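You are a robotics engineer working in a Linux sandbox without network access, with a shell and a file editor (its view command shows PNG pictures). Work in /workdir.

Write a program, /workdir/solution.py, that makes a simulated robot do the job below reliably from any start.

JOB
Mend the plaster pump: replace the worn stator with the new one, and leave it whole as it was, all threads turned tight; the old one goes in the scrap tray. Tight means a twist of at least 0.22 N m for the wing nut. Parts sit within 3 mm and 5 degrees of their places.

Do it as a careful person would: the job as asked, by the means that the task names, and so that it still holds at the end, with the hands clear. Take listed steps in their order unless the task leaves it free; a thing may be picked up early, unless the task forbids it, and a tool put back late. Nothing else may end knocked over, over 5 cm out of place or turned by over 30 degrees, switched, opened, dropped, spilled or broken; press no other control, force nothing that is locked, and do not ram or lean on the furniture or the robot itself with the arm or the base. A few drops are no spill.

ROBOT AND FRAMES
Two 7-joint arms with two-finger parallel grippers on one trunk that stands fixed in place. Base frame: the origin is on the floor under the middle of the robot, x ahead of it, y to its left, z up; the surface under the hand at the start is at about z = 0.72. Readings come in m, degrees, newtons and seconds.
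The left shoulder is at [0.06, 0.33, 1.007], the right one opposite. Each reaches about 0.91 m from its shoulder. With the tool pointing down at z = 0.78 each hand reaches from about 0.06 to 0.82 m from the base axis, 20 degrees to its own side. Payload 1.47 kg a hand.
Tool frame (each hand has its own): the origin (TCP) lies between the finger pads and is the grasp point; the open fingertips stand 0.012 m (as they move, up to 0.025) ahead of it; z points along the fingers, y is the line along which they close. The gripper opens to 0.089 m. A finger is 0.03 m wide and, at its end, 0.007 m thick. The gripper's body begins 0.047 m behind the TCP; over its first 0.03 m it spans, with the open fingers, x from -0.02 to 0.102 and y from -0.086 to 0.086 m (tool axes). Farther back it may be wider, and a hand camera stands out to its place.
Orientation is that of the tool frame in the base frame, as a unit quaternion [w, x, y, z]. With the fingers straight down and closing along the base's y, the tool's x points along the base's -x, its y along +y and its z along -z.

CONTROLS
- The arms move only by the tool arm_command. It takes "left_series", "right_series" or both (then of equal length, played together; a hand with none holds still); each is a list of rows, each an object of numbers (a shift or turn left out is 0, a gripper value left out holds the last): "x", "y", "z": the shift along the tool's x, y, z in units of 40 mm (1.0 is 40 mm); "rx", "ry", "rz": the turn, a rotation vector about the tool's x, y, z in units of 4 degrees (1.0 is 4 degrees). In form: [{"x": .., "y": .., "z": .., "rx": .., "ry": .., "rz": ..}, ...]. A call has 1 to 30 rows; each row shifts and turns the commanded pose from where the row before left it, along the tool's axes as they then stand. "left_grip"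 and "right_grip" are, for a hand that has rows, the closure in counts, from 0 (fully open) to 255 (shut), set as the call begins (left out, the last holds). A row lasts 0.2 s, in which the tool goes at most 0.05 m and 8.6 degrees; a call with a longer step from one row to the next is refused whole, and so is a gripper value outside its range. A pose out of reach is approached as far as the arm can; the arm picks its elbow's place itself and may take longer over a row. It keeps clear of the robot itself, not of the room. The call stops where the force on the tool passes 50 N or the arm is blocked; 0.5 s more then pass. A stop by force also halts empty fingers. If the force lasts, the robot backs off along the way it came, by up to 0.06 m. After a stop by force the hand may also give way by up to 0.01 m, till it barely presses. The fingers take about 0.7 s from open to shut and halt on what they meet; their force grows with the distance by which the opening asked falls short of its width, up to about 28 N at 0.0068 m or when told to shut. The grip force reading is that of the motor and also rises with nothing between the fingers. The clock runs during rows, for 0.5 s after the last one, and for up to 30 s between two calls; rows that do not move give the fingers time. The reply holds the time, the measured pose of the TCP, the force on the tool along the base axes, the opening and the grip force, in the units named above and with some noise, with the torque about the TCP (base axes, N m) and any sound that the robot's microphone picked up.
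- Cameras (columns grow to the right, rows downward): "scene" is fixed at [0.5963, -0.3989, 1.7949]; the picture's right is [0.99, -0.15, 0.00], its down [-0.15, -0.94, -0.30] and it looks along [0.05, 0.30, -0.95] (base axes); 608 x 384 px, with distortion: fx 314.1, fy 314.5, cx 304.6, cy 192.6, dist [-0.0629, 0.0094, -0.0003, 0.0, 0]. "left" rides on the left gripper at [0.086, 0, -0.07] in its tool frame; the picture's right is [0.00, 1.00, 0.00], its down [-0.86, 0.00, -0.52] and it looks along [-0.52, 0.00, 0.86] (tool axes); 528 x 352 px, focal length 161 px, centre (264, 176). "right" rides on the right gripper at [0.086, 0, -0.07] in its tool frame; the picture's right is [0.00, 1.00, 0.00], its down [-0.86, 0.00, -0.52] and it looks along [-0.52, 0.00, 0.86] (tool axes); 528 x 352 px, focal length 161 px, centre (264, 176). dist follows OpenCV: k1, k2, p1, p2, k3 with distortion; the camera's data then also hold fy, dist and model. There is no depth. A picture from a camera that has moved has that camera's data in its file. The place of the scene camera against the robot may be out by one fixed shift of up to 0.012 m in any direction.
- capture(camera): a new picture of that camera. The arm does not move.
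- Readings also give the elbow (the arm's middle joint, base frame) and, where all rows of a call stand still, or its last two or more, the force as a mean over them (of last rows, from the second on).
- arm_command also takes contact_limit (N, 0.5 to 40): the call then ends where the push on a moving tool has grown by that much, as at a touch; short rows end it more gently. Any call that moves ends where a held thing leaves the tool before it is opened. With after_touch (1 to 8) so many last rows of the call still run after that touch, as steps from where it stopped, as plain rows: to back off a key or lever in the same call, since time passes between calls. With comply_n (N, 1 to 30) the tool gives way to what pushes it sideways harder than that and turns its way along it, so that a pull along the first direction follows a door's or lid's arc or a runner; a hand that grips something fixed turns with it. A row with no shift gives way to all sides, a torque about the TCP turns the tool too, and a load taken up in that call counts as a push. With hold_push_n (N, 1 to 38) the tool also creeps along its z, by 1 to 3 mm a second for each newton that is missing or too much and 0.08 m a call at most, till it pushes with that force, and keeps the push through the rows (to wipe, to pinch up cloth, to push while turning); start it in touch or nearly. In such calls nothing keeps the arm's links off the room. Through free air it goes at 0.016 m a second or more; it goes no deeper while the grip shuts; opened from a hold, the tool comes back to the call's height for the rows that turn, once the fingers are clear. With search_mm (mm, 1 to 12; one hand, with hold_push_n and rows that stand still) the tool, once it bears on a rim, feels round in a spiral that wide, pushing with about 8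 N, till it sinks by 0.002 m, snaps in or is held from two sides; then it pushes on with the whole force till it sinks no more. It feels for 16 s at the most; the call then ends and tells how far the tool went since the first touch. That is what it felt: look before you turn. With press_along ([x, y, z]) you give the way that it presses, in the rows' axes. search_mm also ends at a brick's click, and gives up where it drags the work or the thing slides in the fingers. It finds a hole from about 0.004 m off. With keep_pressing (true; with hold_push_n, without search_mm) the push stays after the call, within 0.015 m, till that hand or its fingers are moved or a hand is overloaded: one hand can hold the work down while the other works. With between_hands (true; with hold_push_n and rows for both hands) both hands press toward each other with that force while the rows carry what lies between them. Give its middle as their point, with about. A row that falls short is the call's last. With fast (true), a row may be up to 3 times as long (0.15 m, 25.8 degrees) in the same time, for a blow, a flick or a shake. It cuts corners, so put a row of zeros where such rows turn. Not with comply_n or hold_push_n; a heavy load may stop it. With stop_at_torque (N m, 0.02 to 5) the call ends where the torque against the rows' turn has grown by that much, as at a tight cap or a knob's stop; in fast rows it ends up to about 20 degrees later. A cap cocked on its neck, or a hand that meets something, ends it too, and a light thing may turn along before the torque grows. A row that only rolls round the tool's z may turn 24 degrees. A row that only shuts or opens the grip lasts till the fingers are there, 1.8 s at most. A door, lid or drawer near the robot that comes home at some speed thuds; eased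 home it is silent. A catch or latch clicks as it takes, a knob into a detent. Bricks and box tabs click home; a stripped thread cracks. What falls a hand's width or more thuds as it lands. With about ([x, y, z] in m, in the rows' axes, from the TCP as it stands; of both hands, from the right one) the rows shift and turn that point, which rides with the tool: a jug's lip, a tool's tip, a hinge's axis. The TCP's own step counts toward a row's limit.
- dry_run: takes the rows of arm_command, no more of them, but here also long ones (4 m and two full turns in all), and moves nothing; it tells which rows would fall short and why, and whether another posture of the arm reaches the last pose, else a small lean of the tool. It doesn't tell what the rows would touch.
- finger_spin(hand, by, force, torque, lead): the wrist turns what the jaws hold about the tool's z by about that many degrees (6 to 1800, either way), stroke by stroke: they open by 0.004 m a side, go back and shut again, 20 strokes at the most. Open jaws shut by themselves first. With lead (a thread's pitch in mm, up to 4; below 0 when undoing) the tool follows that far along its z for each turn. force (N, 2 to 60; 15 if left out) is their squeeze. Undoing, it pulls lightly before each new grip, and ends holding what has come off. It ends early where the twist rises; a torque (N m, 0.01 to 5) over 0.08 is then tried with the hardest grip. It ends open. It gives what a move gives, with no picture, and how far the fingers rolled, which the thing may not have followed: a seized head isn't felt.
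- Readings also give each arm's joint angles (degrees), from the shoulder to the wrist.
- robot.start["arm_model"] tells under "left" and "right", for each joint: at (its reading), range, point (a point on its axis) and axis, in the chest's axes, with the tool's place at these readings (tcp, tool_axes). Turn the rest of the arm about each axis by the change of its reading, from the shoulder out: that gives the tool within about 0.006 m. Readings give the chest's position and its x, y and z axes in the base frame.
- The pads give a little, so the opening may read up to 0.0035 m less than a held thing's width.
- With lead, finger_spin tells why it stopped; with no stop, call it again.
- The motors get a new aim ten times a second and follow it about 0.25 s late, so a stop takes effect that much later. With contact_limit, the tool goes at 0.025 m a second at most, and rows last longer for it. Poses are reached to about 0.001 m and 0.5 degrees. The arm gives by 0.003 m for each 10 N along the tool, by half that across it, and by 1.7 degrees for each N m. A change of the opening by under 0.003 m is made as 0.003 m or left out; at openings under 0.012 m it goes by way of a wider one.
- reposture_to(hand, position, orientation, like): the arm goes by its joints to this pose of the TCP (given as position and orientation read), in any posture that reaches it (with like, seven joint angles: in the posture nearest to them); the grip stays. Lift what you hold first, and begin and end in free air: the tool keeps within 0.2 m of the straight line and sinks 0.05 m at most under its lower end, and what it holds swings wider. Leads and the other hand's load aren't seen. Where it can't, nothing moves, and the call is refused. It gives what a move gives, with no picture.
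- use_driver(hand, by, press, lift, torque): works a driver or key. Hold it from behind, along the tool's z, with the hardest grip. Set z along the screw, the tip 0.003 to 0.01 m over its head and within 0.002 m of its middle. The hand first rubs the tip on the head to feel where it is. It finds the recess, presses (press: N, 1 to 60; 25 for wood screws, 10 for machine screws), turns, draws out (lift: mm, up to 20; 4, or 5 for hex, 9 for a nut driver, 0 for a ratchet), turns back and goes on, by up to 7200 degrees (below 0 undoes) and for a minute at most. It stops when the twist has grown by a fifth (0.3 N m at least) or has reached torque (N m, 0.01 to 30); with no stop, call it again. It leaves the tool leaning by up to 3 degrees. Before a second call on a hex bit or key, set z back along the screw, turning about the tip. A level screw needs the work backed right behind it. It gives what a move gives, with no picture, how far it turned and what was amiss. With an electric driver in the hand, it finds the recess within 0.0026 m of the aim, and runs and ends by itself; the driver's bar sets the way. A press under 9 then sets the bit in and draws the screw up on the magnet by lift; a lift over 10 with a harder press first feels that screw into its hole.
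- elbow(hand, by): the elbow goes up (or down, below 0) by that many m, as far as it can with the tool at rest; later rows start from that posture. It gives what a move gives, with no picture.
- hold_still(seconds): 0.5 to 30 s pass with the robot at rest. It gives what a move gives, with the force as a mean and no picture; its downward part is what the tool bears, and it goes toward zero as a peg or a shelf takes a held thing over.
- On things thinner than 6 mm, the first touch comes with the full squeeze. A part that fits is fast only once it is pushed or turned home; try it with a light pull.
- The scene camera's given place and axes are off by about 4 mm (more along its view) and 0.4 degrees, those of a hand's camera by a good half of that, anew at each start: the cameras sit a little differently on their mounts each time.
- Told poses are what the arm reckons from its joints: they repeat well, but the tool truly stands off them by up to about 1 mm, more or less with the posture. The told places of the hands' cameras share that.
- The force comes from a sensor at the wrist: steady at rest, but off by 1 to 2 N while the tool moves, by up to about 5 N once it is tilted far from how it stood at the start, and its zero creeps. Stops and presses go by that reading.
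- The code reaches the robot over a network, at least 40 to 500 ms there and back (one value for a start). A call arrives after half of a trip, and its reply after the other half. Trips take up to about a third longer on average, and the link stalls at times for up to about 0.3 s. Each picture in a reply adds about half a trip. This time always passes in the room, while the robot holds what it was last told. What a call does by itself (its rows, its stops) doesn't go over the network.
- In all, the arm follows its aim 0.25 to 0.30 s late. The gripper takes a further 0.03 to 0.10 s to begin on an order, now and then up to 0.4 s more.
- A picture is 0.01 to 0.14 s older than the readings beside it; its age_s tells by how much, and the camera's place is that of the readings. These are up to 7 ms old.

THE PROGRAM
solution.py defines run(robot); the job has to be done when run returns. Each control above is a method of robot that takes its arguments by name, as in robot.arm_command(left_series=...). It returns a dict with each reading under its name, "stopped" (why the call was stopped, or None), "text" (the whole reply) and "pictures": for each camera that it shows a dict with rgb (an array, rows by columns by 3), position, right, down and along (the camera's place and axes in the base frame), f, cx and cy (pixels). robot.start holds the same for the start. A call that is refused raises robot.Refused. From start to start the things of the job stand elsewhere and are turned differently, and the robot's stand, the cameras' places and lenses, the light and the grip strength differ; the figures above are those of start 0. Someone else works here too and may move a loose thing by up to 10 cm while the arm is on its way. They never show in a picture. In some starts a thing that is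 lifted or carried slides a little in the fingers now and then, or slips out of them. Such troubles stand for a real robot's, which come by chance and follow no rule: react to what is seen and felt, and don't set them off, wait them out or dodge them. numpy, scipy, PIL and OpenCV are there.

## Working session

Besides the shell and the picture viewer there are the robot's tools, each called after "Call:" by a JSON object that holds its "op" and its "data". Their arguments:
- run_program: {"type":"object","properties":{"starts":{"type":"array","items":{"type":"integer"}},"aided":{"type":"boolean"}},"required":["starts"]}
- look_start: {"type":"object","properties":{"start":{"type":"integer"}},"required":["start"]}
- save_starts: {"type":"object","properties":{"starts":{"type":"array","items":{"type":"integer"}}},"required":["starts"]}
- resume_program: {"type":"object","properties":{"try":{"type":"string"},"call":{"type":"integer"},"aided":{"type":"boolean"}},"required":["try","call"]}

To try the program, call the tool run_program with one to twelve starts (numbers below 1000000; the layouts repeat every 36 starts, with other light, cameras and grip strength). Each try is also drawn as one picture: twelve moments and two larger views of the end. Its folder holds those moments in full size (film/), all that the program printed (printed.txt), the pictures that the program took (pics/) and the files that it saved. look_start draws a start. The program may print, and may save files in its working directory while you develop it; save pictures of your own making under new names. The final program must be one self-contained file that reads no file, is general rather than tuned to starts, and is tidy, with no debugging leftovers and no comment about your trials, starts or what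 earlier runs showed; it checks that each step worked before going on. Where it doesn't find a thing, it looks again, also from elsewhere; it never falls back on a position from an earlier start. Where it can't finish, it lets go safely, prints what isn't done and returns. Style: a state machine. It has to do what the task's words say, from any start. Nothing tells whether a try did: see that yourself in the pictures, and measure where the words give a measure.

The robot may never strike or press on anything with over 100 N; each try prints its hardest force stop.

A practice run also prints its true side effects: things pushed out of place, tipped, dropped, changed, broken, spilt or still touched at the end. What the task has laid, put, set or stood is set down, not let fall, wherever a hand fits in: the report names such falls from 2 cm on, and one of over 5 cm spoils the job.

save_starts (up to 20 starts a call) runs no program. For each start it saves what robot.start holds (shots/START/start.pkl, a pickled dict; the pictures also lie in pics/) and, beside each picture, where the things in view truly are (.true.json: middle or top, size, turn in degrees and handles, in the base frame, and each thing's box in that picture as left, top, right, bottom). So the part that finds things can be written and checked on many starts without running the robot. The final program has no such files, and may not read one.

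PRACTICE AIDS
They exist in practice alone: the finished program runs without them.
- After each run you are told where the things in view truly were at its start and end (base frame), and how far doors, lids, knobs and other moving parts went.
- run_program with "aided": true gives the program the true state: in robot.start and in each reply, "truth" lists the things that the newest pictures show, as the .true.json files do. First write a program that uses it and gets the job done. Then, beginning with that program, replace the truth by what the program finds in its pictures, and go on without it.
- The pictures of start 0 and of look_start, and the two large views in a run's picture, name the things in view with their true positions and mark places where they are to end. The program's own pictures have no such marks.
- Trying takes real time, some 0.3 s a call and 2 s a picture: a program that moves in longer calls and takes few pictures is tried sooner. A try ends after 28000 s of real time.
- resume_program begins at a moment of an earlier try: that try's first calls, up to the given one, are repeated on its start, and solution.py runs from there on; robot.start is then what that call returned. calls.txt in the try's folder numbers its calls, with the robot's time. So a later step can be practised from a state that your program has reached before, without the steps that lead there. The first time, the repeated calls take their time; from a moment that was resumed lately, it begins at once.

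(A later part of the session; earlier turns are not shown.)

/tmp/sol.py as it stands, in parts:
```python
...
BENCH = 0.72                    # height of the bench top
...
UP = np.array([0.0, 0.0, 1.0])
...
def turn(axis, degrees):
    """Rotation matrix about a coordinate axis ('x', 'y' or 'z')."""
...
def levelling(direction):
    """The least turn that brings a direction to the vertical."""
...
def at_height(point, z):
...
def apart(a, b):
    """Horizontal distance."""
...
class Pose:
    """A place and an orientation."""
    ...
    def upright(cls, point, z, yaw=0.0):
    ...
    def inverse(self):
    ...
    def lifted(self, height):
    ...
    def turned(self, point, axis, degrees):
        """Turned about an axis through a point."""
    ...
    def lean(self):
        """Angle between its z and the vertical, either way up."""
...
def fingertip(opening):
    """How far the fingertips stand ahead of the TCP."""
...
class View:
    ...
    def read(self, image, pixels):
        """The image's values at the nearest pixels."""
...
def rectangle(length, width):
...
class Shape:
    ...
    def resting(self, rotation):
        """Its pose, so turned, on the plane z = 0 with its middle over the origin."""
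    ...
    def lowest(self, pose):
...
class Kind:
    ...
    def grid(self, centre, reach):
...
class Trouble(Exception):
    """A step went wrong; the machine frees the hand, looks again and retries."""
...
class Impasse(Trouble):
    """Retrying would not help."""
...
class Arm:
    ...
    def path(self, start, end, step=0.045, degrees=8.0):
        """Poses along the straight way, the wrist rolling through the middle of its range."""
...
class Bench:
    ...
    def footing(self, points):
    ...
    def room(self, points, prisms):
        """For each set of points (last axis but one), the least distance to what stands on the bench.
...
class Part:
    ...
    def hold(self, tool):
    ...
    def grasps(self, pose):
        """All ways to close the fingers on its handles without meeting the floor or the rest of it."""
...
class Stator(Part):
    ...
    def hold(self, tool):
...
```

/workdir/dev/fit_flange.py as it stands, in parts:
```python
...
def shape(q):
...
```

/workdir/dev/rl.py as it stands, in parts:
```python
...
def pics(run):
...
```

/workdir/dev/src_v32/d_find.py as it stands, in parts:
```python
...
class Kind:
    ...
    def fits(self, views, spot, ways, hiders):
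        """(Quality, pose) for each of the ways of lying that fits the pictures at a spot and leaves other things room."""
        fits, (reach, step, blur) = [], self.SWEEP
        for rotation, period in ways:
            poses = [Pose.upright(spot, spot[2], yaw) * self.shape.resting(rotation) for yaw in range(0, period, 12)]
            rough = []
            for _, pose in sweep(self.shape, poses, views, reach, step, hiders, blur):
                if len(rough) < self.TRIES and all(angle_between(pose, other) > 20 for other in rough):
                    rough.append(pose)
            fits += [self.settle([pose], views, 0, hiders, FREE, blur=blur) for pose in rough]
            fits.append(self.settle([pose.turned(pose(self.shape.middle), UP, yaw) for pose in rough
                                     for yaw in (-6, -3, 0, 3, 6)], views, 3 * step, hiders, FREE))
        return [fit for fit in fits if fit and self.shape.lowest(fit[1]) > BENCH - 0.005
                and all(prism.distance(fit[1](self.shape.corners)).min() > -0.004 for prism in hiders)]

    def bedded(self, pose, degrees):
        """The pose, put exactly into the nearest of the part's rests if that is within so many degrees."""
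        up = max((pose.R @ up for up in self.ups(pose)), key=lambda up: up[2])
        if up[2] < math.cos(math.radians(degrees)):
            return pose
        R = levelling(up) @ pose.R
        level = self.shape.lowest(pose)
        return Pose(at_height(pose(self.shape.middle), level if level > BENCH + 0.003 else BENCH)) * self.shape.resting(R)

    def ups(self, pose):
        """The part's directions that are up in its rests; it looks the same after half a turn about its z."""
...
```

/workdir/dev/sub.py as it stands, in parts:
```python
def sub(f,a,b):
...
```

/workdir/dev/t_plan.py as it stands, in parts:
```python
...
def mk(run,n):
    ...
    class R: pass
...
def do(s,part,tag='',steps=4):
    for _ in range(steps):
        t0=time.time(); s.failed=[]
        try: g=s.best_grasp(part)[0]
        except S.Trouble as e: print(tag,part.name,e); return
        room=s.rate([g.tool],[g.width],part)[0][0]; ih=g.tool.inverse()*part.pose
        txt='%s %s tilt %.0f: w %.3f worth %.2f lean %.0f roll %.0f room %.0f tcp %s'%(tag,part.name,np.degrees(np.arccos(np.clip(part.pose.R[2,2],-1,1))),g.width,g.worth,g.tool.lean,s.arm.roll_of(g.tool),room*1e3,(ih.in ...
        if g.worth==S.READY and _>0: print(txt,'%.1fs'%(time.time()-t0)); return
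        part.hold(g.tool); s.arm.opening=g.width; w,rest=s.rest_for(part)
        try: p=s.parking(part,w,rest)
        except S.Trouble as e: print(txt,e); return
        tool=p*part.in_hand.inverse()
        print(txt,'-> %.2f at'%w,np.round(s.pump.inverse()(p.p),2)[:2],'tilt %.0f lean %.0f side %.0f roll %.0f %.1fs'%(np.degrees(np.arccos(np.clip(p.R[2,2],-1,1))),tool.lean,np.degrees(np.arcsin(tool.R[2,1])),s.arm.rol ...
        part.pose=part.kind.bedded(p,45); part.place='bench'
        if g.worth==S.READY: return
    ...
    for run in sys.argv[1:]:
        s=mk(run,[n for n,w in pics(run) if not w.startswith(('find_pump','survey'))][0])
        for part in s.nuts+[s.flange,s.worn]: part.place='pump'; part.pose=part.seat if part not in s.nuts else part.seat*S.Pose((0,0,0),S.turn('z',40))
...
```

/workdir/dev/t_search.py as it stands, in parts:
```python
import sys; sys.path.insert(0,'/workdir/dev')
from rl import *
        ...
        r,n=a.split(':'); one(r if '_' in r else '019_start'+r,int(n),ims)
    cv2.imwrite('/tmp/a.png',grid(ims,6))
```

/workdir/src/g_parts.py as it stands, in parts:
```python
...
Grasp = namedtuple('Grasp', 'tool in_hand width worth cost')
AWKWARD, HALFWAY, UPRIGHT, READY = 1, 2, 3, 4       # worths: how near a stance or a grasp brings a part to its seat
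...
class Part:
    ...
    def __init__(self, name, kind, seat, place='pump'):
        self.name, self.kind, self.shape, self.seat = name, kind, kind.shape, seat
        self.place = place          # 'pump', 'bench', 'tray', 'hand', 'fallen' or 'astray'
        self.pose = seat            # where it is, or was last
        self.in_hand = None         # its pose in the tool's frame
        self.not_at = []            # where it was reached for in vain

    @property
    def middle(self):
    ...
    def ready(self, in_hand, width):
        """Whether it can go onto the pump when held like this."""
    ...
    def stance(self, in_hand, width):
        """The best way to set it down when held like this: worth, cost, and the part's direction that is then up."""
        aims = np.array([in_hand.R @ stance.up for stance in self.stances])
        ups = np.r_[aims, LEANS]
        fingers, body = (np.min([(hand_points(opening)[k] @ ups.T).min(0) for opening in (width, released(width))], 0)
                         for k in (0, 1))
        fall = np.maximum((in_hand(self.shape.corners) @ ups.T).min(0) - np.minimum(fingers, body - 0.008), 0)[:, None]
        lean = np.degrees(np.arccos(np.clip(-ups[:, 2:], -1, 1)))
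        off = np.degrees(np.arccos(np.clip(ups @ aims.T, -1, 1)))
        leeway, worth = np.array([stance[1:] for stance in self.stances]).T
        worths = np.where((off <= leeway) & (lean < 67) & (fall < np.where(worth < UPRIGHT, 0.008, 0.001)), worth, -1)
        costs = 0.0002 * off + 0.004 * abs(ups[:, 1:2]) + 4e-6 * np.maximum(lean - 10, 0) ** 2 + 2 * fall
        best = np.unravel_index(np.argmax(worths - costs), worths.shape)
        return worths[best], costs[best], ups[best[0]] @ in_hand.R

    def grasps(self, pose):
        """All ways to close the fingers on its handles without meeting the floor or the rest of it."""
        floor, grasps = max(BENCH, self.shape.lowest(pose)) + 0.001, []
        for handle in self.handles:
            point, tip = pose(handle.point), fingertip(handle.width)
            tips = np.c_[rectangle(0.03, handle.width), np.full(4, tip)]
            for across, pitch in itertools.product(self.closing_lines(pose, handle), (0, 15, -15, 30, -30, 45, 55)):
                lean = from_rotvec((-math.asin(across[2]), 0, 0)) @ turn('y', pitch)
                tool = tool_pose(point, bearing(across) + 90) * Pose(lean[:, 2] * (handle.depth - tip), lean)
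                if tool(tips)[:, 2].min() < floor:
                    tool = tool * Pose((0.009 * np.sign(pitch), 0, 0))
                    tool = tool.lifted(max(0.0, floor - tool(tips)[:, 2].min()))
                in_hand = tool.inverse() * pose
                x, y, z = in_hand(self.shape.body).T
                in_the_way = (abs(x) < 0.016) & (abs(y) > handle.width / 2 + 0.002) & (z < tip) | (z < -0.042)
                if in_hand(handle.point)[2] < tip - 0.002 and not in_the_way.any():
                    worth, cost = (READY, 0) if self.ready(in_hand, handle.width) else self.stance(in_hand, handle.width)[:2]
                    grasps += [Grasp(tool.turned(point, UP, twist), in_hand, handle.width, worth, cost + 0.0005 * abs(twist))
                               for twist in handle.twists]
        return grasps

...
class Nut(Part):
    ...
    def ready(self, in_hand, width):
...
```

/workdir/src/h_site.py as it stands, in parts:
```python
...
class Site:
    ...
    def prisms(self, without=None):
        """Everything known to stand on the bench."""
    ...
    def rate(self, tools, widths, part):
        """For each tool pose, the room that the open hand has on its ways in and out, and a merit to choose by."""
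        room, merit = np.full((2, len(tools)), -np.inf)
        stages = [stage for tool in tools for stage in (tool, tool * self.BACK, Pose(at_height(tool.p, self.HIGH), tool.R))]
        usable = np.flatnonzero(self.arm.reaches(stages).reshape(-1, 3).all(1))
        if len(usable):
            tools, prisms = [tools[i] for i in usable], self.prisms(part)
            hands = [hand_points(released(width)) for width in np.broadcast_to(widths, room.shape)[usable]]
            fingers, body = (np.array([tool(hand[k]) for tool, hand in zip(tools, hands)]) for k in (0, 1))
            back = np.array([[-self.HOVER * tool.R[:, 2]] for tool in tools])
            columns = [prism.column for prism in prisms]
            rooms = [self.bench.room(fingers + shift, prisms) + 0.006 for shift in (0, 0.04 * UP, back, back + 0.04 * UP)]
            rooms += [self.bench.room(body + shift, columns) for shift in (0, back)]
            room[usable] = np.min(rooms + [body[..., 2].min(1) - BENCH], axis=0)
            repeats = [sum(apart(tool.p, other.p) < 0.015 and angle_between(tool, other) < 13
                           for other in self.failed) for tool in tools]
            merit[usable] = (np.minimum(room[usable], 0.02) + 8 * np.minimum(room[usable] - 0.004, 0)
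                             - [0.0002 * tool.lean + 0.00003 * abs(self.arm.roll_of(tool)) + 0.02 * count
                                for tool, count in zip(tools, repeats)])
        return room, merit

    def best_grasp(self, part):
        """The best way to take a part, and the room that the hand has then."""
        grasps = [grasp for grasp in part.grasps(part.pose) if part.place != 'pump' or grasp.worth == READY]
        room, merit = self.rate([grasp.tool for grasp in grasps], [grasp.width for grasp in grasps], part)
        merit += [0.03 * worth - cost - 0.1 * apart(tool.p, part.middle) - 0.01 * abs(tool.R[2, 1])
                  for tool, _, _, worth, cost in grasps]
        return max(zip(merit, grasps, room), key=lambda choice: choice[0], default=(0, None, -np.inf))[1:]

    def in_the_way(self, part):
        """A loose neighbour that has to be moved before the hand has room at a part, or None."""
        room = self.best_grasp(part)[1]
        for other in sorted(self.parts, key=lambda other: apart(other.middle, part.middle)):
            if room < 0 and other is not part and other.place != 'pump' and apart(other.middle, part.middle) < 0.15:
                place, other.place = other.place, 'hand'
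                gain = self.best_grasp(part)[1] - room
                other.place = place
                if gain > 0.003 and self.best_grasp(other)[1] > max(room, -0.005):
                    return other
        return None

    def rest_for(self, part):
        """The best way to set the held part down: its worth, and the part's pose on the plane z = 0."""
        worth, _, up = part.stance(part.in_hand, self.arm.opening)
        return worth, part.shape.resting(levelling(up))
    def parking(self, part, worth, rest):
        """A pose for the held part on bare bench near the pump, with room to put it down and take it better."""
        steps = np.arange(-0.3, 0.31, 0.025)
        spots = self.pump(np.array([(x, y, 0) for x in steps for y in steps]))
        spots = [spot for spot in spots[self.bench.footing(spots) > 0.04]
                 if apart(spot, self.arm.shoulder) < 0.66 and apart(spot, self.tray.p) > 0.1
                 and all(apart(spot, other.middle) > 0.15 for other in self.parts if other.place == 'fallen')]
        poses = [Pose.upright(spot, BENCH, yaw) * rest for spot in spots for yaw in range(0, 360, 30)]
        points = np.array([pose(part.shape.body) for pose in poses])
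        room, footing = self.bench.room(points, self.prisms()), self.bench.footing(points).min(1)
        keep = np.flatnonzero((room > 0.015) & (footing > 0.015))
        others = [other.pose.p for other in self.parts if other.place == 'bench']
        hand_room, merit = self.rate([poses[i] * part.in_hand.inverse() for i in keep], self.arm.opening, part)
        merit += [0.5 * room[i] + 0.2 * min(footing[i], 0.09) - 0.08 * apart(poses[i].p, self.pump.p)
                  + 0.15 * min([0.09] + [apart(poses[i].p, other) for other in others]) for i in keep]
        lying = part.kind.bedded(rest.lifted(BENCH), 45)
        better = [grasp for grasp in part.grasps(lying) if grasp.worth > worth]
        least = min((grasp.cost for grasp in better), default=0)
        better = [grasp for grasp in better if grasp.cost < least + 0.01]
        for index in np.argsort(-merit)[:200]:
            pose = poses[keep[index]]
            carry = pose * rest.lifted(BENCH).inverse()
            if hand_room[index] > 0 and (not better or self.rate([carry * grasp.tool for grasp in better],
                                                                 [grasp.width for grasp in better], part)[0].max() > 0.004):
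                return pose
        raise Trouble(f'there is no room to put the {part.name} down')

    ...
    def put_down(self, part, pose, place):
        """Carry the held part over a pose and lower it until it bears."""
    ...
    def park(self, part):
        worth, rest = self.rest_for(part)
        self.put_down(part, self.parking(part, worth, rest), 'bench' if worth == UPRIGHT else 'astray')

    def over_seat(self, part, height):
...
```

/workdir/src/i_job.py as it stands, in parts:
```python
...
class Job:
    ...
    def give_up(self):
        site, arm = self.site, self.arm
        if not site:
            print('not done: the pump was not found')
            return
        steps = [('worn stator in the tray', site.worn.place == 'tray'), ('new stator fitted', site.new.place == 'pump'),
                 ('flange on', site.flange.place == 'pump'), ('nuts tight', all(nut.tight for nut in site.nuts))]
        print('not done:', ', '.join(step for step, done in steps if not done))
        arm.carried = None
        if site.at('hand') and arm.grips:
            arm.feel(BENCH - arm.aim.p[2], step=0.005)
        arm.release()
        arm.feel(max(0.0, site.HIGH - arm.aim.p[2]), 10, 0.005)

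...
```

```bash
cd /workdir/dev && cat > /tmp/e3.py <<'EOF'
import sys; sys.path.insert(0,'/workdir/dev')
from sub import sub
sub('d_find.py', '"""(Quality, pose) for each of the ways of lying that fits the pictures at a spot and leaves other things room."""',
 '"""(Quality, pose) for each way of lying that fits the pictures at a spot and leaves other things room."""')
sub('d_find.py', '''        R = levelling(up) @ pose.R
        level = self.shape.lowest(pose)
        return Pose(at_height(pose(self.shape.middle), level if level > BENCH + 0.003 else BENCH)) * self.shape.resting(R)
''', '''        level = self.shape.lowest(pose)
        spot = at_height(pose(self.shape.middle), level if level > BENCH + 0.003 else BENCH)
        return Pose(spot) * self.shape.resting(levelling(up) @ pose.R)
''')
sub('d_find.py', "    return None\n\n\n\ndef patches", "    return None\n\n\ndef patches")
sub('g_parts.py', '''                    worth, cost = (READY, 0) if self.ready(in_hand, handle.width) else self.stance(in_hand, handle.width)[:2]
                    grasps += [Grasp(tool.turned(point, UP, twist), in_hand, handle.width, worth, cost + 0.0005 * abs(twist))
                               for twist in handle.twists]
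''', '''                    worth, cost = (READY, 0) if self.ready(in_hand, width) else self.stance(in_hand, width)[:2]
                    grasps += [Grasp(tool.turned(point, UP, twist), in_hand, width, worth, cost + 0.0005 * abs(twist))
                               for twist in handle.twists]
''')
sub('g_parts.py', '''            point, tip = pose(handle.point), fingertip(handle.width)
            tips = np.c_[rectangle(0.03, handle.width), np.full(4, tip)]
''', '''            point, width, tip = pose(handle.point), handle.width, fingertip(handle.width)
            tips = np.c_[rectangle(0.03, width), np.full(4, tip)]
''')
sub('g_parts.py', "(abs(y) > handle.width / 2 + 0.002)", "(abs(y) > width / 2 + 0.002)")
sub('h_site.py', '''        stages = [stage for tool in tools for stage in (tool, tool * self.BACK, Pose(at_height(tool.p, self.HIGH), tool.R))]
''', '''        stages = [stage for tool in tools for stage in (tool, tool * self.BACK, tool.lifted(self.HIGH - tool.p[2]))]
''')
sub('h_site.py', '''            rooms = [self.bench.room(fingers + shift, prisms) + 0.006 for shift in (0, 0.04 * UP, back, back + 0.04 * UP)]
''', '''            rooms = [self.bench.room(fingers + shift + rise, prisms) + 0.006
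                     for shift in (0, back) for rise in (0, 0.04 * UP)]
''')
sub('h_site.py', '''        better = [grasp for grasp in better if grasp.cost < least + 0.01]
        for index in np.argsort(-merit)[:200]:
            pose = poses[keep[index]]
            carry = pose * rest.lifted(BENCH).inverse()
            if hand_room[index] > 0 and (not better or self.rate([carry * grasp.tool for grasp in better],
                                                                 [grasp.width for grasp in better], part)[0].max() > 0.004):
                return pose
''', '''        better = [grasp for grasp in better if grasp.cost < least + 0.01]
        widths = [grasp.width for grasp in better]
        for index in np.argsort(-merit)[:200]:
            pose = poses[keep[index]]
            tools = [pose * rest.lifted(BENCH).inverse() * grasp.tool for grasp in better]
            if hand_room[index] > 0 and (not better or self.rate(tools, widths, part)[0].max() > 0.004):
                return pose
''')
sub('i_job.py', '''        steps = [('worn stator in the tray', site.worn.place == 'tray'), ('new stator fitted', site.new.place == 'pump'),
                 ('flange on', site.flange.place == 'pump'), ('nuts tight', all(nut.tight for nut in site.nuts))]
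        print('not done:', ', '.join(step for step, done in steps if not done))
''', '''        steps = {'worn stator in the tray': site.worn.place == 'tray', 'new stator fitted': site.new.place == 'pump',
                 'flange on': site.flange.place == 'pump', 'nuts tight': all(nut.tight for nut in site.nuts)}
        print('not done:', ', '.join(step for step, done in steps.items() if not done) or 'the last check')
''')
EOF
python3 /tmp/e3.py; cd ..; awk 'length>120{print FILENAME":"FNR": "length": "$0}' src/*.py; cd dev; OMP_NUM_THREADS=1 python3 t_plan.py 023_start109 2>&1 | head -30
```

```text
nominal wing nut tilt 0: w 0.004 worth 4.00 lean 0 roll -21 room 16 tcp [ 0  0 38] -> 3.00 at [ 0.05 -0.12] tilt 0 lean 0 side 0 roll -89 1.0s
nominal wing nut tilt 0: w 0.004 worth 4.00 lean 0 roll -12 room 16 tcp [ 0  0 38] -> 3.00 at [ 0.15 -0.07] tilt 0 lean 0 side 0 roll -26 0.9s
nominal flange tilt 0: w 0.062 worth 4.00 lean 0 roll -56 room 24 tcp [ 0  0 23] -> 3.00 at [-0.08 -0.17] tilt 0 lean 0 side -0 roll -6 0.7s
nominal worn stator tilt 0: w 0.050 worth 4.00 lean 15 roll -41 room 14 tcp [ 0  0 85] -> 3.00 at [-0.15  0.13] tilt 0 lean 15 side -0 roll -13 0.9s
nominal new stator tilt 0: w 0.050 worth 4.00 lean 30 roll 2 room 40 tcp [ 0  0 85] -> 3.00 at [ 0.13 -0.17] tilt 0 lean 30 side -0 roll -36 0.9s
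y0 wing nut tilt 90: w 0.028 worth 2.00 lean 0 roll 136 room 12 tcp [ 0 17 11] -> 2.00 at [-0.14  0.12] tilt 86 lean 5 side -0 roll -47 0.8s
y0 wing nut tilt 90: w 0.039 worth 3.00 lean 0 roll 88 room 21 tcp [ 0 16 16] there is no room to put the wing nut down
y100 wing nut tilt 90: w 0.028 worth 2.00 lean 30 roll -79 room 9 tcp [ 0 21 11] -> 2.00 at [-0.12  0.11] tilt 90 lean 25 side 0 roll 59 0.7s
y100 wing nut tilt 90: w 0.039 worth 3.00 lean 45 roll -31 room 12 tcp [ 0 20 20] -> 3.00 at [ 0.2  -0.15] tilt 20 lean 25 side -0 roll -77 0.8s
y100 wing nut tilt 0: w 0.004 worth 4.00 lean 0 roll 12 room 18 tcp [ 0  0 38] 0.0s
y220 wing nut tilt 90: w 0.039 worth 3.00 lean 45 roll -50 room 17 tcp [ 0 20 20] -> 3.00 at [ 0.2  -0.15] tilt 20 lean 25 side -0 roll -77 0.8s
y220 wing nut tilt 0: w 0.004 worth 4.00 lean 0 roll 12 room 18 tcp [ 0  0 38] 0.0s
y0 wing nut tilt 180: w 0.039 worth 1.00 lean 30 roll -89 room -3 tcp [ 0  0 -6] -> 1.00 at [-0.14  0.13] tilt 145 lean 5 side 0 roll -58 0.8s
y0 wing nut tilt 120: w 0.039 worth 2.00 lean 15 roll -58 room 19 tcp [  0 -16   0] -> 2.00 at [-0.19  0.13] tilt 95 lean 10 side -0 roll 89 0.8s
y0 wing nut tilt 90: w 0.039 worth 3.00 lean 0 roll -90 room 21 tcp [  0 -16  15] there is no room to put the wing nut down
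y100 wing nut tilt 180: w 0.017 worth 1.00 lean 30 roll -80 room 9 tcp [ 10   0 -10] -> 1.00 at [-0.14  0.13] tilt 135 lean 40 side -40 roll 3 0.7s
y100 wing nut tilt 120: w 0.039 worth 2.00 lean 15 roll -70 room 19 tcp [ 0 16  0] -> 2.00 at [-0.19  0.13] tilt 95 lean 10 side 0 roll 89 0.8s
y100 wing nut tilt 90: w 0.039 worth 3.00 lean 0 roll -90 room 21 tcp [ 0 16 16] there is no room to put the wing nut down
y220 wing nut tilt 180: w 0.039 worth 1.00 lean 45 roll -50 room 17 tcp [ 0  4 -5] -> 1.00 at [-0.15  0.13] tilt 135 lean 0 side -0 roll 2 0.7s
y220 wing nut tilt 120: w 0.039 worth 2.00 lean 15 roll 2 room 33 tcp [ 0 16  0] -> 2.00 at [-0.19  0.13] tilt 95 lean 10 side -0 roll 89 0.8s
y220 wing nut tilt 90: w 0.039 worth 3.00 lean 0 roll -90 room 21 tcp [ 0 16 15] there is no room to put the wing nut down
y0 flange tilt 111: w 0.032 worth 3.00 lean 15 roll -94 room 14 tcp [ 0 12 43] there is no room to put the flange down
y100 flange tilt 111: w 0.032 worth 2.00 lean 0 roll 3 room 23 tcp [ 0 12 40] -> 2.00 at [-0.09 -0.16] tilt 111 lean 0 side 0 roll -94 0.6s
y100 flange tilt 111: w 0.032 worth 3.00 lean 15 roll -94 room 14 tcp [ 0 12 43] there is no room to put the flange down
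y220 flange tilt 111: w 0.032 worth 3.00 lean 47 roll -64 room 15 tcp [-4 14 41] -> 3.00 at [-0.09 -0.17] tilt 32 lean 35 side 0 roll -54 0.6s
y220 flange tilt 0: w 0.062 worth 4.00 lean 0 roll 21 room 35 tcp [ 0  0 23] 0.1s
y0 flange tilt 180: w 0.062 worth 2.00 lean 0 roll -6 room 30 tcp [ 0  0 -5] -> 2.00 at [-0.08 -0.18] tilt 140 lean 40 side 40 roll -157 0.6s
y0 flange tilt 111: w 0.032 worth 3.00 lean 15 roll 108 room 14 tcp [ 0 12 43] there is no room to put the flange down
y100 flange tilt 180: w 0.062 worth 2.00 lean 0 roll -86 room 40 tcp [ 0  0 -5] -> 2.00 at [-0.08 -0.18] tilt 140 lean 40 side 40 roll -157 0.6s
y100 flange tilt 111: w 0.032 worth 3.00 lean 15 roll 108 room 14 tcp [  0 -12  43] there is no room to put the flange down
```

```bash
cd /workdir/dev && cat > t_park.py <<'EOF'
from t_plan import *
run=sys.argv[1]
s=mk(run,[n for n,w in pics(run) if not w.startswith(('find_pump','survey'))][0])
for part in s.nuts+[s.flange,s.worn]: part.place='pump'; part.pose=part.seat if part not in s.nuts else part.seat*S.Pose((0,0,0),S.turn('z',40))
for part in s.nuts+[s.flange]: do(s,part,'nominal')
s.worn.place='astray'
print('pump',s.pump.p,'tray',s.pump.inverse()(s.tray.p),'new',s.pump.inverse()(s.new.pose.p),'shoulder',s.pump.inverse()(s.arm.shoulder))
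for part,rot in ((s.nuts[0],S.turn('x',90)),(s.flange,S.turn('x',111))):
    keep=part.pose
    part.pose=S.Pose.upright(s.pump((-0.14,-0.14,0)),0.72,-45)*part.shape.resting(rot); part.place='astray'
    G=[g for g in part.grasps(part.pose) if g.worth>=3]
    seen=set()
    for g in G:
        key=(round(g.cost,3),g.width)
        if key in seen: continue
        seen.add(key)
        old=part.pose; part.hold(g.tool); s.arm.opening=g.width; w,rest=s.rest_for(part); tool=rest*part.in_hand.inverse()
        steps = np.arange(-0.3, 0.31, 0.025); spots = s.pump(np.array([(x, y, 0) for x in steps for y in steps]))
        spots = [spot for spot in spots[s.bench.footing(spots) > 0.04] if S.apart(spot, s.arm.shoulder) < 0.66 and S.apart(spot, s.tray.p) > 0.1]
        poses = [S.Pose.upright(spot, 0.72, yaw) * rest for spot in spots for yaw in range(0, 360, 30)]
        points = np.array([pose(part.shape.body) for pose in poses]); room, footing = s.bench.room(points, s.prisms()), s.bench.footing(points).min(1)
        k = np.flatnonzero((room > 0.015) & (footing > 0.015)); hr,m=s.rate([poses[i] * part.in_hand.inverse() for i in k], g.width, part)
        print(part.name,'grasp lean %.0f cost %.3f'%(g.tool.lean,g.cost),'put lean %.0f (z %s)'%(tool.lean,tool.R[2].round(2)),len(spots),len(k),'reach',np.isfinite(hr).sum(),'room>0',(hr>0).sum(),'best %.4f'%hr.max())
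        part.pose=old; part.place='astray'
    part.pose=keep; part.place='bench'
f=s.bench.free; im=np.clip(128+f*2000,0,255).astype(np.uint8); im=cv2.cvtColor(im,cv2.COLOR_GRAY2BGR)
for pr in s.prisms():
    c=np.array(s.bench.grid.index(pr.corners)).T[:,::-1]; cv2.polylines(im,[cv2.convexHull(c.astype(np.int32))],True,(0,0,255),1)
cv2.imwrite('/tmp/a.png',cv2.resize(im[::-1,::-1],None,fx=3,fy=3,interpolation=0))
EOF
OMP_NUM_THREADS=1 python3 t_park.py 023_start109
```

```text
nominal wing nut tilt 0: w 0.004 worth 4.00 lean 0 roll -21 room 16 tcp [ 0  0 38] -> 3.00 at [ 0.05 -0.12] tilt 0 lean 0 side 0 roll -89 1.0s
nominal wing nut tilt 0: w 0.004 worth 4.00 lean 0 roll -12 room 16 tcp [ 0  0 38] -> 3.00 at [ 0.15 -0.07] tilt 0 lean 0 side 0 roll -26 1.0s
nominal flange tilt 0: w 0.062 worth 4.00 lean 0 roll -56 room 24 tcp [ 0  0 23] -> 3.00 at [-0.08 -0.17] tilt 0 lean 0 side -0 roll -6 0.7s
pump [ 0.65751075 -0.21186568  0.72      ] tray [-0.21938553 -0.01149984  0.        ] new [0.08913102 0.17283272 0.        ] shoulder [-0.33842785 -0.50640044  0.287     ]
wing nut grasp lean 45 cost 0.005 put lean 25 (z [-0.42 -0.   -0.91]) 250 1644 reach 1022 room>0 343 best 0.0275
wing nut grasp lean 55 cost 0.003 put lean 20 (z [-0.34  0.   -0.94]) 250 1649 reach 1040 room>0 498 best 0.0379
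wing nut grasp lean 0 cost 0.018 put lean 65 (z [ 0.91 -0.   -0.42]) 250 1634 reach 151 room>0 10 best 0.0070
flange grasp lean 55 cost 0.007 put lean 35 (z [-0.57  0.   -0.82]) 250 807 reach 575 room>0 384 best 0.0365
flange grasp lean 47 cost 0.009 put lean 35 (z [-0.57  0.   -0.82]) 250 895 reach 646 room>0 451 best 0.0400
flange grasp lean 33 cost 0.013 put lean 50 (z [ 0.77  0.   -0.64]) 250 894 reach 164 room>0 81 best 0.0400
flange grasp lean 15 cost 0.018 put lean 65 (z [ 0.91 -0.   -0.42]) 250 844 reach 87 room>0 20 best 0.0264
```

View /tmp/a.png

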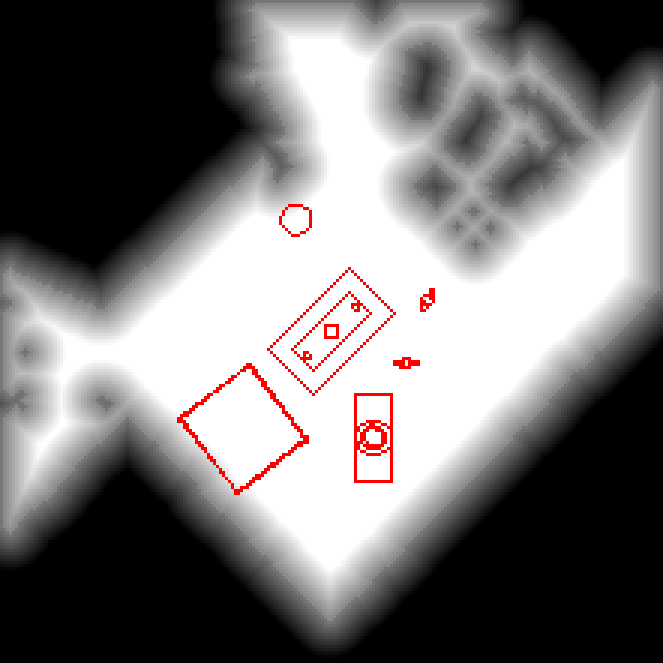

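```bash
cd /workdir/dev && cat > /tmp/e4.py <<'EOF'
import sys; sys.path.insert(0,'/workdir/dev')
from sub import sub
sub('g_parts.py', '''        self.not_at = []            # where it was reached for in vain
''', '''        self.not_at = []            # where it was reached for in vain
        self.most_lean = 67         # of the hand, in setting it down
''')
sub('g_parts.py', '''        worths = np.where((off <= leeway) & (lean < 67) & (fall < np.where(worth < UPRIGHT, 0.008, 0.001)), worth, -1)
''', '''        worths = np.where((off <= leeway) & (fall < np.where(worth < UPRIGHT, 0.008, 0.001)), worth, -1)
        worths = np.where(lean < self.most_lean, worths, -2)
''')
sub('h_site.py', '''        """A pose for the held part on bare bench near the pump, with room to put it down and take it better."""
''', '''        """A pose for the held part on bare bench near the pump, if possible with room to take it better; or None."""
        def handy(pose):
            tools = [pose * rest.lifted(BENCH).inverse() * grasp.tool for grasp in better]
            return not better or self.rate(tools, [grasp.width for grasp in better], part)[0].max() > 0.004

''')
sub('h_site.py', '''        widths = [grasp.width for grasp in better]
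        for index in np.argsort(-merit)[:200]:
            pose = poses[keep[index]]
            tools = [pose * rest.lifted(BENCH).inverse() * grasp.tool for grasp in better]
            if hand_room[index] > 0 and (not better or self.rate(tools, widths, part)[0].max() > 0.004):
                return pose
        raise Trouble(f'there is no room to put the {part.name} down')
''', '''        poses = [poses[keep[index]] for index in np.argsort(-merit)[:200] if hand_room[index] > 0]
        return next(filter(handy, poses), poses[0] if poses else None)
''')
sub('h_site.py', '''        worth, rest = self.rest_for(part)
        self.put_down(part, self.parking(part, worth, rest), 'bench' if worth == UPRIGHT else 'astray')
''', '''        """Set the held part on the bench, as nearly upright as there is room for the hand to lean."""
        while part.most_lean > 0:
            worth, rest = self.rest_for(part)
            pose = self.parking(part, worth, rest)
            if pose:
                return self.put_down(part, pose, 'bench' if worth == UPRIGHT else 'astray')
            part.most_lean -= 15
        raise Impasse(f'there is no room to put the {part.name} down')
''')
EOF
python3 /tmp/e4.py; python3 - <<'EOF'
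s=open('/workdir/dev/t_plan.py').read()
a=s.index("        part.hold(g.tool); s.arm.opening"); b=s.index("        tool=p*part.in_hand.inverse()")
s=s[:a]+"""        part.hold(g.tool); s.arm.opening=g.width; p=None
        while part.most_lean>0 and not p:
            w,rest=s.rest_for(part); p=s.parking(part,w,rest)
            if not p: part.most_lean-=15; txt+=' (less lean)'
        if not p: print(txt,'NO ROOM'); return
"""+s[b:]
s=s.replace("else 4)","else 6)")
open('/workdir/dev/t_plan.py','w').write(s)
EOF
OMP_NUM_THREADS=1 python3 t_plan.py 023_start109 2>&1 | cut -c1-170 | sed -n 6,70p
```

```text
y0 wing nut tilt 90: w 0.028 worth 2.00 lean 0 roll 136 room 12 tcp [ 0 17 11] -> 2.00 at [-0.14  0.12] tilt 86 lean 5 side -0 roll -47 0.8s
y0 wing nut tilt 90: w 0.039 worth 3.00 lean 0 roll 88 room 21 tcp [ 0 16 16] (less lean) -> 2.00 at [-0.14  0.12] tilt 80 lean 10 side -0 roll 92 1.2s
y0 wing nut tilt 90: w 0.039 worth 3.00 lean 45 roll -89 room 12 tcp [ 0 20 20] -> 3.00 at [ 0.2  -0.15] tilt 20 lean 25 side -0 roll -77 0.8s
y0 wing nut tilt 0: w 0.004 worth 4.00 lean 0 roll 12 room 18 tcp [ 0  0 38] 0.0s
y100 wing nut tilt 90: w 0.028 worth 2.00 lean 30 roll -79 room 9 tcp [ 0 21 11] -> 2.00 at [-0.12  0.11] tilt 90 lean 25 side 0 roll 59 0.8s
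y100 wing nut tilt 90: w 0.039 worth 3.00 lean 45 roll -31 room 12 tcp [ 0 20 20] -> 3.00 at [ 0.2  -0.15] tilt 20 lean 25 side -0 roll -77 0.8s
y100 wing nut tilt 0: w 0.004 worth 4.00 lean 0 roll 12 room 18 tcp [ 0  0 38] 0.0s
y220 wing nut tilt 90: w 0.039 worth 3.00 lean 45 roll -50 room 17 tcp [ 0 20 20] -> 3.00 at [ 0.2  -0.15] tilt 20 lean 25 side -0 roll -77 0.8s
y220 wing nut tilt 0: w 0.004 worth 4.00 lean 0 roll 12 room 18 tcp [ 0  0 38] 0.0s
y0 wing nut tilt 180: w 0.039 worth 1.00 lean 30 roll -89 room -3 tcp [ 0  0 -6] -> 1.00 at [-0.14  0.13] tilt 145 lean 5 side 0 roll -58 0.8s
y0 wing nut tilt 120: w 0.039 worth 2.00 lean 15 roll -58 room 19 tcp [  0 -16   0] -> 2.00 at [-0.19  0.13] tilt 95 lean 10 side -0 roll 89 0.8s
y0 wing nut tilt 90: w 0.039 worth 3.00 lean 0 roll -90 room 21 tcp [  0 -16  15] (less lean) -> 2.00 at [-0.14  0.12] tilt 80 lean 10 side 0 roll 92 1.2s
y0 wing nut tilt 90: w 0.039 worth 3.00 lean 45 roll -89 room 12 tcp [  0 -20  20] -> 3.00 at [ 0.2  -0.15] tilt 20 lean 25 side 0 roll -77 0.8s
y0 wing nut tilt 0: w 0.004 worth 4.00 lean 0 roll 12 room 18 tcp [ 0  0 38] 0.0s
y100 wing nut tilt 180: w 0.017 worth 1.00 lean 30 roll -80 room 9 tcp [ 10   0 -10] -> 1.00 at [-0.14  0.13] tilt 135 lean 40 side -40 roll 3 0.7s
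y100 wing nut tilt 120: w 0.039 worth 2.00 lean 15 roll -70 room 19 tcp [ 0 16  0] -> 2.00 at [-0.19  0.13] tilt 95 lean 10 side 0 roll 89 0.8s
y100 wing nut tilt 90: w 0.039 worth 3.00 lean 0 roll -90 room 21 tcp [ 0 16 16] (less lean) -> 2.00 at [-0.14  0.12] tilt 80 lean 10 side 0 roll 92 1.2s
y100 wing nut tilt 90: w 0.039 worth 3.00 lean 45 roll -89 room 12 tcp [ 0 20 20] -> 3.00 at [ 0.2  -0.15] tilt 20 lean 25 side 0 roll -77 0.8s
y100 wing nut tilt 0: w 0.004 worth 4.00 lean 0 roll 12 room 18 tcp [ 0  0 38] 0.0s
y220 wing nut tilt 180: w 0.039 worth 1.00 lean 45 roll -50 room 17 tcp [ 0  4 -5] -> 1.00 at [-0.15  0.13] tilt 135 lean 0 side -0 roll 2 0.8s
y220 wing nut tilt 120: w 0.039 worth 2.00 lean 15 roll 2 room 33 tcp [ 0 16  0] -> 2.00 at [-0.19  0.13] tilt 95 lean 10 side -0 roll 89 0.8s
y220 wing nut tilt 90: w 0.039 worth 3.00 lean 0 roll -90 room 21 tcp [ 0 16 15] (less lean) -> 2.00 at [-0.14  0.12] tilt 80 lean 10 side -0 roll 92 1.2s
y220 wing nut tilt 90: w 0.039 worth 3.00 lean 45 roll -89 room 12 tcp [ 0 20 20] -> 3.00 at [ 0.2  -0.15] tilt 20 lean 25 side -0 roll -77 0.8s
y220 wing nut tilt 0: w 0.004 worth 4.00 lean 0 roll 12 room 18 tcp [ 0  0 38] 0.0s
y0 flange tilt 111: w 0.032 worth 3.00 lean 15 roll -94 room 14 tcp [ 0 12 43] (less lean) -> 2.00 at [-0.1  -0.17] tilt 111 lean 15 side 0 roll -64 1.1s
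y0 flange tilt 111: w 0.032 worth 2.00 lean 0 roll -65 room 40 tcp [ 0 12 40] -> 2.00 at [-0.09 -0.16] tilt 111 lean 0 side 0 roll -94 0.6s
y0 flange tilt 111: w 0.032 worth 2.00 lean 0 roll 86 room 40 tcp [ 0 12 40] -> 2.00 at [-0.03 -0.17] tilt 111 lean 0 side 0 roll -35 0.6s
y0 flange tilt 111: w 0.032 worth 3.00 lean 47 roll -41 room 15 tcp [-4 14 41] -> 3.00 at [-0.09 -0.17] tilt 32 lean 35 side 0 roll -54 0.6s
y0 flange tilt 0: w 0.062 worth 4.00 lean 0 roll 21 room 35 tcp [ 0  0 23] 0.1s
y100 flange tilt 111: w 0.032 worth 2.00 lean 0 roll 3 room 23 tcp [ 0 12 40] -> 2.00 at [-0.09 -0.16] tilt 111 lean 0 side 0 roll -94 0.6s
y100 flange tilt 111: w 0.032 worth 3.00 lean 15 roll -94 room 14 tcp [ 0 12 43] (less lean) -> 2.00 at [-0.1  -0.17] tilt 111 lean 15 side 0 roll -64 1.0s
y100 flange tilt 111: w 0.032 worth 2.00 lean 0 roll -65 room 40 tcp [ 0 12 40] -> 2.00 at [-0.09 -0.16] tilt 111 lean 0 side 0 roll -94 0.6s
y100 flange tilt 111: w 0.032 worth 2.00 lean 0 roll 86 room 40 tcp [ 0 12 40] -> 2.00 at [-0.03 -0.17] tilt 111 lean 0 side 0 roll -35 0.6s
y100 flange tilt 111: w 0.032 worth 3.00 lean 47 roll -41 room 15 tcp [-4 14 41] -> 3.00 at [-0.09 -0.17] tilt 32 lean 35 side 0 roll -54 0.6s
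y100 flange tilt 0: w 0.062 worth 4.00 lean 0 roll 21 room 35 tcp [ 0  0 23] 0.1s
y220 flange tilt 111: w 0.032 worth 3.00 lean 47 roll -64 room 15 tcp [-4 14 41] -> 3.00 at [-0.09 -0.17] tilt 32 lean 35 side 0 roll -54 0.6s
y220 flange tilt 0: w 0.062 worth 4.00 lean 0 roll 21 room 35 tcp [ 0  0 23] 0.1s
y0 flange tilt 180: w 0.062 worth 2.00 lean 0 roll -6 room 30 tcp [ 0  0 -5] -> 2.00 at [-0.08 -0.18] tilt 140 lean 40 side 40 roll -157 0.5s
y0 flange tilt 111: w 0.032 worth 3.00 lean 15 roll 108 room 14 tcp [ 0 12 43] (less lean) -> 2.00 at [-0.1  -0.17] tilt 111 lean 15 side 0 roll -64 1.0s
y0 flange tilt 111: w 0.032 worth 2.00 lean 0 roll -65 room 40 tcp [ 0 12 40] -> 2.00 at [-0.09 -0.16] tilt 111 lean 0 side -0 roll -94 0.6s
y0 flange tilt 111: w 0.032 worth 2.00 lean 0 roll 86 room 40 tcp [ 0 12 40] -> 2.00 at [-0.03 -0.17] tilt 111 lean 0 side 0 roll -35 0.6s
y0 flange tilt 111: w 0.032 worth 3.00 lean 47 roll -41 room 15 tcp [-4 14 41] -> 3.00 at [-0.09 -0.17] tilt 32 lean 35 side 0 roll -54 0.6s
y0 flange tilt 0: w 0.062 worth 4.00 lean 0 roll 21 room 35 tcp [ 0  0 23] 0.1s
y100 flange tilt 180: w 0.062 worth 2.00 lean 0 roll -86 room 40 tcp [ 0  0 -5] -> 2.00 at [-0.08 -0.18] tilt 140 lean 40 side 40 roll -157 0.6s
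y100 flange tilt 111: w 0.032 worth 3.00 lean 15 roll 108 room 14 tcp [  0 -12  43] (less lean) -> 2.00 at [-0.1  -0.17] tilt 111 lean 15 side 0 roll -64 1.0s
y100 flange tilt 111: w 0.032 worth 2.00 lean 0 roll -65 room 40 tcp [  0 -12  40] -> 2.00 at [-0.09 -0.16] tilt 111 lean 0 side 0 roll -94 0.6s
y100 flange tilt 111: w 0.032 worth 2.00 lean 0 roll 86 room 40 tcp [  0 -12  40] -> 2.00 at [-0.03 -0.17] tilt 111 lean 0 side -0 roll -35 0.6s
y100 flange tilt 111: w 0.032 worth 3.00 lean 47 roll -41 room 15 tcp [  4 -14  41] -> 3.00 at [-0.09 -0.17] tilt 32 lean 35 side -0 roll -54 0.6s
y100 flange tilt 0: w 0.062 worth 4.00 lean 0 roll 21 room 35 tcp [ 0  0 23] 0.1s
y220 flange tilt 180: w 0.062 worth 2.00 lean 0 roll 34 room 40 tcp [ 0  0 -5] -> 2.00 at [-0.08 -0.18] tilt 140 lean 40 side 40 roll -157 0.6s
y220 flange tilt 111: w 0.032 worth 3.00 lean 15 roll 108 room 14 tcp [  0 -12  43] (less lean) -> 2.00 at [-0.1  -0.17] tilt 111 lean 15 side 0 roll -64 1.0s
y220 flange tilt 111: w 0.032 worth 2.00 lean 0 roll -65 room 40 tcp [  0 -12  40] -> 2.00 at [-0.09 -0.16] tilt 111 lean 0 side -0 roll -94 0.6s
y220 flange tilt 111: w 0.032 worth 2.00 lean 0 roll 86 room 40 tcp [  0 -12  40] -> 2.00 at [-0.03 -0.17] tilt 111 lean 0 side -0 roll -35 0.6s
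y220 flange tilt 111: w 0.032 worth 3.00 lean 47 roll -41 room 15 tcp [  4 -14  41] -> 3.00 at [-0.09 -0.17] tilt 32 lean 35 side -0 roll -54 0.6s
y220 flange tilt 0: w 0.062 worth 4.00 lean 0 roll 21 room 35 tcp [ 0  0 23] 0.1s
y0 new stator tilt 90: w 0.050 worth 2.00 lean 0 roll 9 room 26 tcp [ 0  0 50] -> 2.00 at [ 0.13 -0.16] tilt 90 lean 0 side -0 roll -48 0.7s
y0 new stator tilt 90: w 0.050 worth 3.00 lean 45 roll -49 room 24 tcp [-6  0 28] -> 3.00 at [ 0.05 -0.22] tilt 0 lean 45 side 0 roll -21 0.8s
y0 new stator tilt 0: w 0.050 worth 4.00 lean 0 roll -6 room 40 tcp [ 0  0 85] 0.2s
y100 new stator tilt 90: w 0.050 worth 3.00 lean 30 roll -73 room 30 tcp [-4  0 77] -> 3.00 at [ 0.03 -0.2 ] tilt 0 lean 60 side -0 roll -55 0.8s
y100 new stator tilt 0: w 0.050 worth 4.00 lean 0 roll 5 room 40 tcp [ 0  0 85] 0.2s
y220 new stator tilt 90: w 0.050 worth 2.00 lean 0 roll 49 room 28 tcp [ 0  0 50] -> 2.00 at [ 0.17 -0.19] tilt 90 lean 0 side 0 roll -18 0.7s
y220 new stator tilt 90: w 0.050 worth 3.00 lean 33 roll -19 room 15 tcp [-9 -1 77] -> 3.00 at [ 0.   -0.23] tilt 0 lean 60 side -0 roll -39 0.8s
y220 new stator tilt 0: w 0.050 worth 4.00 lean 0 roll 5 room 34 tcp [ 0  0 85] 0.2s
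y0 worn stator tilt 90: w 0.050 worth 3.00 lean 0 roll -28 room 27 tcp [ 0  0 50] -> 3.00 at [-0.1   0.11] tilt 90 lean 0 side -0 roll 92 0.6s
y100 worn stator tilt 90: w 0.050 worth 3.00 lean 0 roll 72 room 20 tcp [ 0  0 50] -> 3.00 at [-0.1   0.11] tilt 90 lean 0 side -0 roll 92 0.6s
```

```bash
cd /workdir && python3 - <<'EOF'
import sys; sys.path.insert(0,'/workdir/dev')
from sub import sub
sub('h_site.py','merit += [0.03 * worth - cost','merit += [0.045 * worth - cost')
EOF
cd dev; for r in 023_start104 023_start109; do OMP_NUM_THREADS=1 python3 t_plan.py $r 2>&1 | awk '{print $1,$2,$3}' | uniq -c | awk '{printf "%s:%s%s=%s ",$2,$3,$4,$1}'; echo; done; cd ..; python3 dev/build.py dev "{'wing nut':0.4,'new stator':0.4,'worn stator':0.3,'flange':0.4,'shift':0.1}"
```

```text
nominal:wingnut=2 nominal:flangetilt=1 nominal:wornstator=1 nominal:newstator=1 y0:wingnut=3 y100:wingnut=3 y220:wingnut=4 y0:wingnut=6 y100:wingnut=6 y220:wingnut=5 y0:flangetilt=4 y100:flangetilt=4 y220:flangetilt=4 y0:flangetilt=3 y100:flangetilt=3 y220:flangetilt=3 y0:newstator=3 y100:newstator=2 y220:newstator=2 y0:wornstator=1 y100:wornstator=1 y220:wornstator=1 
nominal:wingnut=2 nominal:flangetilt=1 nominal:wornstator=1 nominal:newstator=1 y0:wingnut=4 y100:wingnut=3 y220:wingnut=2 y0:wingnut=5 y100:wingnut=5 y220:wingnut=5 y0:flangetilt=3 y100:flangetilt=4 y220:flangetilt=2 y0:flangetilt=4 y100:flangetilt=4 y220:flangetilt=4 y0:newstator=3 y100:newstator=2 y220:newstator=3 y0:wornstator=1 y100:wornstator=1 y220:wornstator=1 
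1915 lines
```

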